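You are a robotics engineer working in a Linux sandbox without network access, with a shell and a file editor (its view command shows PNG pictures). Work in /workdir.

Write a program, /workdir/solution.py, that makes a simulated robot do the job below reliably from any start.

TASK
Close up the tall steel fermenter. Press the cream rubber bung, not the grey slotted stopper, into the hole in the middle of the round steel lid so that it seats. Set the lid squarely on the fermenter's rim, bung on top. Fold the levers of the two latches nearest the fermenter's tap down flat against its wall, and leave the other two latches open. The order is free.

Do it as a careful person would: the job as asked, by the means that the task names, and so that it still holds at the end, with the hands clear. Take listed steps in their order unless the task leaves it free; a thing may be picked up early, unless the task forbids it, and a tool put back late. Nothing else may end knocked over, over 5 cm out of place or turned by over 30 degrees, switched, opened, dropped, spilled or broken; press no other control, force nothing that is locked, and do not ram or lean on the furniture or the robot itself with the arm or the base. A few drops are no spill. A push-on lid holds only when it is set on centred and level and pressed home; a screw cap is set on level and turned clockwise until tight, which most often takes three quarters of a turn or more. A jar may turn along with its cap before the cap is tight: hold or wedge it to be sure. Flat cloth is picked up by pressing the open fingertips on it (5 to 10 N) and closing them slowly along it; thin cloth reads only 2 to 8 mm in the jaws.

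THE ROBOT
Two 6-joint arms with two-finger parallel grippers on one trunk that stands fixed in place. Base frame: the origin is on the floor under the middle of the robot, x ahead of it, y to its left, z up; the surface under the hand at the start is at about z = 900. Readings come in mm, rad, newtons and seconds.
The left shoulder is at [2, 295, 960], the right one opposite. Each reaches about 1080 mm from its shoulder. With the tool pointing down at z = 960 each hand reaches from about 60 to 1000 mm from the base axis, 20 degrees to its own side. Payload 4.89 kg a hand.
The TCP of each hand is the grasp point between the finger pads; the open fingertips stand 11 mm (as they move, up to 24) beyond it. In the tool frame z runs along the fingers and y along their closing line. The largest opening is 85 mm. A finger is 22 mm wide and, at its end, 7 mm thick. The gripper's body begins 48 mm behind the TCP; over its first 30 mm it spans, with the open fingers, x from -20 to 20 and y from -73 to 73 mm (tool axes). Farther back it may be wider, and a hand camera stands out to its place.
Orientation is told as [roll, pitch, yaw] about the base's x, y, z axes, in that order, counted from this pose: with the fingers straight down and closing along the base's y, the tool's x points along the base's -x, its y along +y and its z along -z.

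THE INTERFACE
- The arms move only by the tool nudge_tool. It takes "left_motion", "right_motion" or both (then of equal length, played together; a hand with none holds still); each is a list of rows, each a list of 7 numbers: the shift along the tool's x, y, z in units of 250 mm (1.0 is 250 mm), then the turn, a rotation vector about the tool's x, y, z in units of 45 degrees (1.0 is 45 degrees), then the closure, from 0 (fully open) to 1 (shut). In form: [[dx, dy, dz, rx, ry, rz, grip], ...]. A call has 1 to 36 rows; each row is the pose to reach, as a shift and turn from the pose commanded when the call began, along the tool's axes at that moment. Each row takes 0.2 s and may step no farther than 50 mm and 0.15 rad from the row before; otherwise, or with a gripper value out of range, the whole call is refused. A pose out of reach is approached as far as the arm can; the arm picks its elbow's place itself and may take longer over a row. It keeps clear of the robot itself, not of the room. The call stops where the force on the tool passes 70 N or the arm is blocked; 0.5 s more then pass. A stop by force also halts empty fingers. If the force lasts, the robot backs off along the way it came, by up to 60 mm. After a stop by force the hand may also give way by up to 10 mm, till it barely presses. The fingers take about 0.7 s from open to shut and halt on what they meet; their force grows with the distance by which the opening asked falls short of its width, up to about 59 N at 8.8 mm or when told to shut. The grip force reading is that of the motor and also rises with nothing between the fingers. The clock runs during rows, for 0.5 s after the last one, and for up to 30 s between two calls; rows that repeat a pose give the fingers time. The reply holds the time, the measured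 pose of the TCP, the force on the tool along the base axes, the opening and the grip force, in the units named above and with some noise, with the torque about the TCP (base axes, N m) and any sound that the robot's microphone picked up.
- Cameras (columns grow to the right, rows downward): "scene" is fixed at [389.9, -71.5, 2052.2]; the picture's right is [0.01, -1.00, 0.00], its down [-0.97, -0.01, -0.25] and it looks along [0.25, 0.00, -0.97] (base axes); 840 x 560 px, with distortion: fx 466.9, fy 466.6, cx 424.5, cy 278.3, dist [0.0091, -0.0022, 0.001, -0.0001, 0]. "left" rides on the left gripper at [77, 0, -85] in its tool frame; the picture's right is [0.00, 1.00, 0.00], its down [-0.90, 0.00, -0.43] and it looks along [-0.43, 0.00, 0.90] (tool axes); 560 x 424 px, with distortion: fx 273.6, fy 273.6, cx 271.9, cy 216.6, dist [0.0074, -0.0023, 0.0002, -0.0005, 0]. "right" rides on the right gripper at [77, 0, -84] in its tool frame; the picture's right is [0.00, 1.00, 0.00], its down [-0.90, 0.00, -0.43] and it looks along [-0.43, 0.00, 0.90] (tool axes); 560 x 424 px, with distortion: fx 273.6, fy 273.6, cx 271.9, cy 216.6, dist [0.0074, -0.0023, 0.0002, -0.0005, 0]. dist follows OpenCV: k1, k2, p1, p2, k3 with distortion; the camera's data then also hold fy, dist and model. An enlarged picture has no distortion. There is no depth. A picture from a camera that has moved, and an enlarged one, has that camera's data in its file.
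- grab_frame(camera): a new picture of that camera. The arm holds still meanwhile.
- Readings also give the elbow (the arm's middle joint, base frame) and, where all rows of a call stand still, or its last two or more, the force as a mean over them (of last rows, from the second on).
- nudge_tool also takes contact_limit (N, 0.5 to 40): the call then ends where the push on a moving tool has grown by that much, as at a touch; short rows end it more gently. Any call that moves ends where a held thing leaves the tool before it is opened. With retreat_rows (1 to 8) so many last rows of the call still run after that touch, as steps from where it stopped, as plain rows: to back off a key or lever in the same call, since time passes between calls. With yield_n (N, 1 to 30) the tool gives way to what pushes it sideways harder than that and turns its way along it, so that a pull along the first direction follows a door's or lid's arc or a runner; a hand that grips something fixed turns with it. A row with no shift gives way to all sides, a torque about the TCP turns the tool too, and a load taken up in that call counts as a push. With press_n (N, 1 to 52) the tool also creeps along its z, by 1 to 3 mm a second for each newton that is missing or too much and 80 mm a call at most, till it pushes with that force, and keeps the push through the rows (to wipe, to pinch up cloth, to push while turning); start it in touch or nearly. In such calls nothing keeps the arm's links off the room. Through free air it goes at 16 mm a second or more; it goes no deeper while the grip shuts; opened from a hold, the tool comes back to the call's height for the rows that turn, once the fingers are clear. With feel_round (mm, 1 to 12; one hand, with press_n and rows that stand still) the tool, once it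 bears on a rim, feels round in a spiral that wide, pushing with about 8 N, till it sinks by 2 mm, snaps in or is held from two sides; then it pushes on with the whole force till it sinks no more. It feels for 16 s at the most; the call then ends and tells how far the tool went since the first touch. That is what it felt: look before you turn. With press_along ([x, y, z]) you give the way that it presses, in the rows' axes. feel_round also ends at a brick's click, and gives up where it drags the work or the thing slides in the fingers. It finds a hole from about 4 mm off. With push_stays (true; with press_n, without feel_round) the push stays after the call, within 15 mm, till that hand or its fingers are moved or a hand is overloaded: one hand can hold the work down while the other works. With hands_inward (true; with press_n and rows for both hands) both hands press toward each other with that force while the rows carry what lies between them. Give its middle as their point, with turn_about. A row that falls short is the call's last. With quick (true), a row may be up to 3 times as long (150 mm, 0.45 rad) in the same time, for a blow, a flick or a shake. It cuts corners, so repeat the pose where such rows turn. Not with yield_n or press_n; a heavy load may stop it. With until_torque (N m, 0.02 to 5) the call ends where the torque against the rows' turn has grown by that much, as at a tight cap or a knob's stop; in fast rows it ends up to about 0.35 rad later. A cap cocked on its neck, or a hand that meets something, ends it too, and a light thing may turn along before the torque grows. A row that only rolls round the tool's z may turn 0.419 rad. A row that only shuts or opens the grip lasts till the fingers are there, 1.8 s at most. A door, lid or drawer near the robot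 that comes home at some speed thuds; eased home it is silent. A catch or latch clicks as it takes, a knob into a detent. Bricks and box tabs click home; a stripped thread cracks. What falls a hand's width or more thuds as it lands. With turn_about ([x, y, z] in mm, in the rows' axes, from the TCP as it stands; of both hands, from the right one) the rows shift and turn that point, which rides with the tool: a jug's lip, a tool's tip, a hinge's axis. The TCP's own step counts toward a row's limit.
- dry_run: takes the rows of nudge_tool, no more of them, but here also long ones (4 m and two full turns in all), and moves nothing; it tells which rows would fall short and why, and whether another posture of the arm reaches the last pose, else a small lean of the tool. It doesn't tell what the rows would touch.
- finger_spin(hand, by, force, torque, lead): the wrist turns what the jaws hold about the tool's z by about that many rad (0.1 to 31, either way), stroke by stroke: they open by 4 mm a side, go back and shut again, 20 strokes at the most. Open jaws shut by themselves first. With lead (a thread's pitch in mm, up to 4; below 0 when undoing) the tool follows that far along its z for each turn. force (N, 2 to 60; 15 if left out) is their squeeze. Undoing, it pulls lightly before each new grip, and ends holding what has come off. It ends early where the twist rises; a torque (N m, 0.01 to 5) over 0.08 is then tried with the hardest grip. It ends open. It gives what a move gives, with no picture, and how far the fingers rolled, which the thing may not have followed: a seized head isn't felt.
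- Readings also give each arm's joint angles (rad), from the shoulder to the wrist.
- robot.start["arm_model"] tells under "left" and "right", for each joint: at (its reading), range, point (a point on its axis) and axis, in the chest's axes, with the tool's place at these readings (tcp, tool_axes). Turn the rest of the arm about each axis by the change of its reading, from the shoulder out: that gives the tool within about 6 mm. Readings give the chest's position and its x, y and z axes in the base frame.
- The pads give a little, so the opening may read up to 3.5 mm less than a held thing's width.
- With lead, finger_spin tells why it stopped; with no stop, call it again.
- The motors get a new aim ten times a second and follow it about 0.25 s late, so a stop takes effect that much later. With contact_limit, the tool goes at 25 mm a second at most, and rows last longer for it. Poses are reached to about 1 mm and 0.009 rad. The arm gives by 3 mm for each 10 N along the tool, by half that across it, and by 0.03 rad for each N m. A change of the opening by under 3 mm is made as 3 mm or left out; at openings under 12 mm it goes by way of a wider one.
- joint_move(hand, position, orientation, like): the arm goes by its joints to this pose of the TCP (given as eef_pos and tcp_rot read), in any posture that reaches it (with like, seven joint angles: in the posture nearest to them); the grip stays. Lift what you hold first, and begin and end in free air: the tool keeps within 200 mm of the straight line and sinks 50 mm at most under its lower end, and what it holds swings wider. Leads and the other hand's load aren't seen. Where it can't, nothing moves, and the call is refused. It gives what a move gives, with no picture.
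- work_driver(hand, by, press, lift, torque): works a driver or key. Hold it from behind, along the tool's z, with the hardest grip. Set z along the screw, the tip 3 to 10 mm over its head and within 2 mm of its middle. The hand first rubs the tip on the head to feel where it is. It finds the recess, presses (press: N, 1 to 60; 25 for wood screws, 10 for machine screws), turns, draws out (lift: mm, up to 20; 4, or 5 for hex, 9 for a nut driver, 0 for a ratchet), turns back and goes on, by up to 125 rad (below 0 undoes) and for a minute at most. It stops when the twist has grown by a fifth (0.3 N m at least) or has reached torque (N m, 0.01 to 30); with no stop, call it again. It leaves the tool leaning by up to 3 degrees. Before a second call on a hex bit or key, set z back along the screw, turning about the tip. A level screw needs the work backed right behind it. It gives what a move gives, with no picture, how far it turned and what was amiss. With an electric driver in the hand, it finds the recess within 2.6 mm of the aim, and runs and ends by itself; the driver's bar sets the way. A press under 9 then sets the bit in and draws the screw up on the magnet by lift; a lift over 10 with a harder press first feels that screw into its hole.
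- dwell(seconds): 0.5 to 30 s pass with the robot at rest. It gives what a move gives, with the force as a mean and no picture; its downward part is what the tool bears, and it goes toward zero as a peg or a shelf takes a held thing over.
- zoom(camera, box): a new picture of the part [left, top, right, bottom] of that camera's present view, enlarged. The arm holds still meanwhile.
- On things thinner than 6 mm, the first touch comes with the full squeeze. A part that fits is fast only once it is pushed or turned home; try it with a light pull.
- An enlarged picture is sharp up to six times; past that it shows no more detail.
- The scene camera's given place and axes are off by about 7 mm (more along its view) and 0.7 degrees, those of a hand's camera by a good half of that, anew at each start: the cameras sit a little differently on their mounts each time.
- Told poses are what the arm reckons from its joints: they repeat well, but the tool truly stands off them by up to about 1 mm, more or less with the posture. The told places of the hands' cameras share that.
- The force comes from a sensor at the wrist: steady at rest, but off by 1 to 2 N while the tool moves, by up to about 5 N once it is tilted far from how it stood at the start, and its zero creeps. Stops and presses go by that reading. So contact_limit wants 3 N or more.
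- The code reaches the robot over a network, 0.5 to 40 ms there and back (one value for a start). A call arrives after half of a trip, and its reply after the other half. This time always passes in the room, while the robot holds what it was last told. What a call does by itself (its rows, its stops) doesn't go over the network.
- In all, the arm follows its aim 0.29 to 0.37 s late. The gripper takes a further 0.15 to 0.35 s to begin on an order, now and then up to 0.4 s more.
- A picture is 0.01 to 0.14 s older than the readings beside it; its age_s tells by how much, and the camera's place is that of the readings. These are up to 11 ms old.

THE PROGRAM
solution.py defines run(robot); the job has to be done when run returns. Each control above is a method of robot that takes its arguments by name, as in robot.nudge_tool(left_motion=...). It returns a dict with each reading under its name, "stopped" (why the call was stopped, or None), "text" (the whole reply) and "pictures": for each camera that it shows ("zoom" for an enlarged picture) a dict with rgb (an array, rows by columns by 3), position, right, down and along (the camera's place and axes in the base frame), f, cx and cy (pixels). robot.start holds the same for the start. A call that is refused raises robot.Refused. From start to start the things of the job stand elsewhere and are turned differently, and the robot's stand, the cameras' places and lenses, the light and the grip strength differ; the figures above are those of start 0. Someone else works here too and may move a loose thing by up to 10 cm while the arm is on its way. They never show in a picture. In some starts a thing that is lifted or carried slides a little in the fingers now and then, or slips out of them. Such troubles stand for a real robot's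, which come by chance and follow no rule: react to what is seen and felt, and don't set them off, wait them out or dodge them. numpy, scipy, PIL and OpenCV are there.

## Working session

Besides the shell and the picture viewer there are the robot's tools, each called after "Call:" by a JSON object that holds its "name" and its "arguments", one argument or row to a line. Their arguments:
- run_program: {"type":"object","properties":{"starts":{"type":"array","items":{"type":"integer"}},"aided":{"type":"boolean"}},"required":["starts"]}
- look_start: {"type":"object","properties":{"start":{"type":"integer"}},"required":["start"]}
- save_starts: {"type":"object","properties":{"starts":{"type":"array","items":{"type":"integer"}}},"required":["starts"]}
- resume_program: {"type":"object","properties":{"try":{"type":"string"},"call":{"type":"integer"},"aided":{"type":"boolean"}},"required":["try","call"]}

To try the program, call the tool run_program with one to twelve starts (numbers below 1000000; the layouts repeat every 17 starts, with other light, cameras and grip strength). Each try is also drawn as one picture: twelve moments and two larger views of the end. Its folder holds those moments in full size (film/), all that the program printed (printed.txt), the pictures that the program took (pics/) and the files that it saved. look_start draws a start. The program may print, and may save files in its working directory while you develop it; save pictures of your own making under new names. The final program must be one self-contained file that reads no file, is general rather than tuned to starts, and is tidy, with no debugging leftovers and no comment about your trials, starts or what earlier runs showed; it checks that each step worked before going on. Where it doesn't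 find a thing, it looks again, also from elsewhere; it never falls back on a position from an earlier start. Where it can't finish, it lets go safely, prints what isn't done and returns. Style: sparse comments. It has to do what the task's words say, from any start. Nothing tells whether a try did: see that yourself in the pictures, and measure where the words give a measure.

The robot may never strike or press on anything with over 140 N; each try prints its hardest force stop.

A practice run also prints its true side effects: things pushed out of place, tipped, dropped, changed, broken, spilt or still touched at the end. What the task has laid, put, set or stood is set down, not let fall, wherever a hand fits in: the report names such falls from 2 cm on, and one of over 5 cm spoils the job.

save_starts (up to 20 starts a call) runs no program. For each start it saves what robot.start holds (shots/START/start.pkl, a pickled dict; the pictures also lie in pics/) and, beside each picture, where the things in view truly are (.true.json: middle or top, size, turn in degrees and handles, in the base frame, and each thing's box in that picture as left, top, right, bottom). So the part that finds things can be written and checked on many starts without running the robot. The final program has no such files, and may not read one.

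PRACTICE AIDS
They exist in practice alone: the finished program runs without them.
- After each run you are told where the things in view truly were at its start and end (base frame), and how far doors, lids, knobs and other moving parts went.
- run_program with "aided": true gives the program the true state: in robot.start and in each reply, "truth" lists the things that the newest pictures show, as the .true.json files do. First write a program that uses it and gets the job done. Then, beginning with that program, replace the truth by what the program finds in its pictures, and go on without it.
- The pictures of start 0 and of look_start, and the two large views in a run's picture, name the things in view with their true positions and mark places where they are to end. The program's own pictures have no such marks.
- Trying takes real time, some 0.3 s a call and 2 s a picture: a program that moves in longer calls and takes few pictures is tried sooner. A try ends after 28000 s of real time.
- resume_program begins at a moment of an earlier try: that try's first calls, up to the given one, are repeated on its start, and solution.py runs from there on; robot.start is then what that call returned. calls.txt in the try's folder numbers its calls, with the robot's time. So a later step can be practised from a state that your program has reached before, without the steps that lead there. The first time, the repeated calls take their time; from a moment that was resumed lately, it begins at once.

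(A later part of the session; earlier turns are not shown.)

View /workdir/v/odd_052.png

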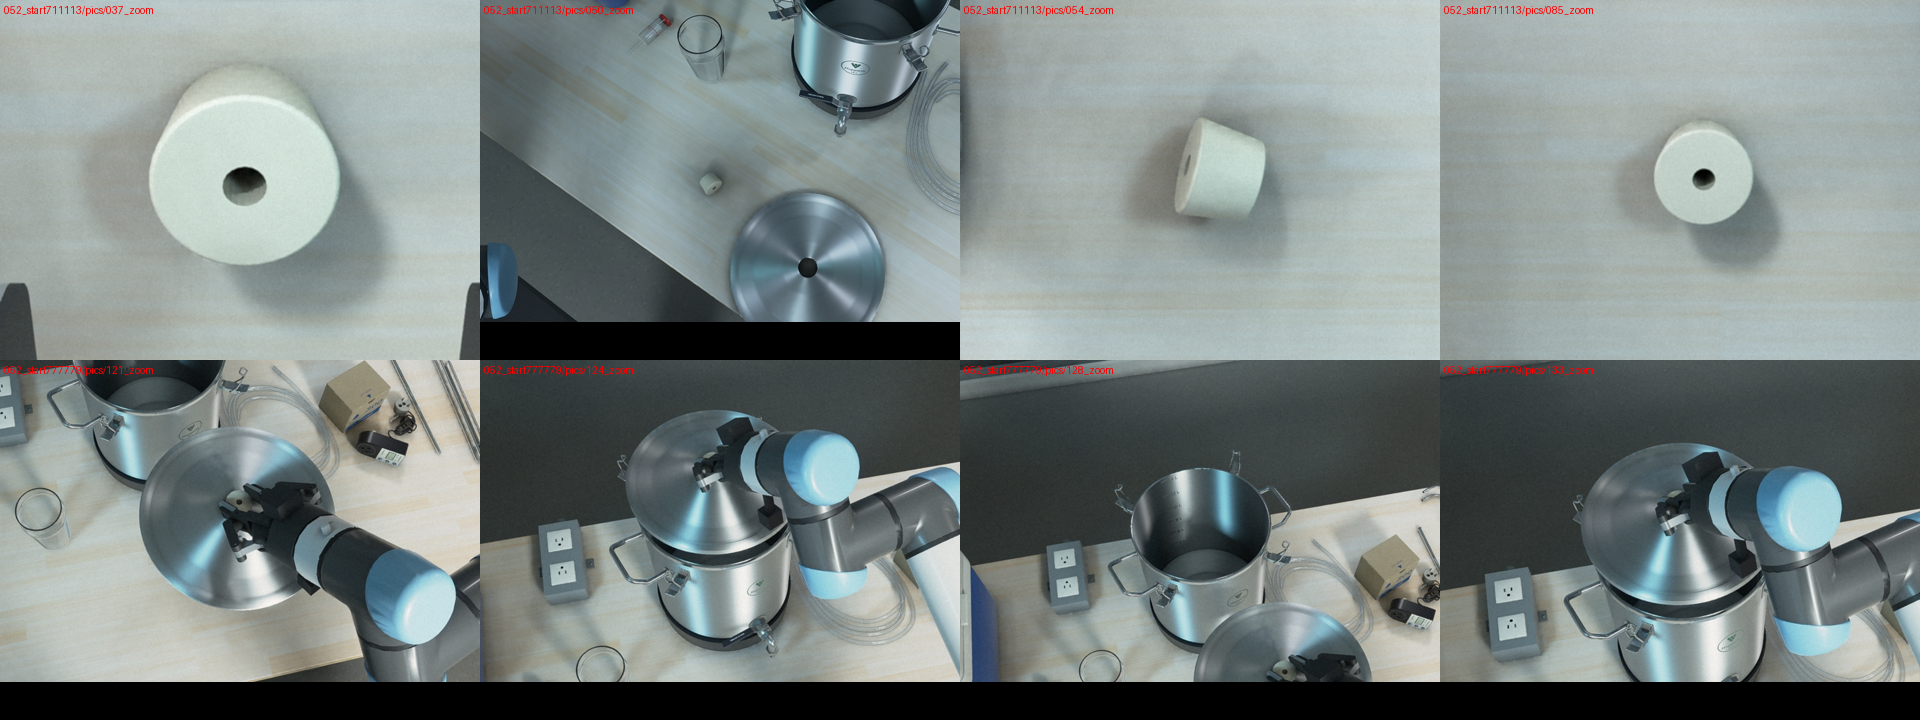

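```bash
cd /workdir; rm -rf __pycache__; cmp solution.py dev/final_29.py && cmp solution.py runs/052_start777779/solution.py && echo "solution.py is the tested build"
```

```text
solution.py is the tested build
```

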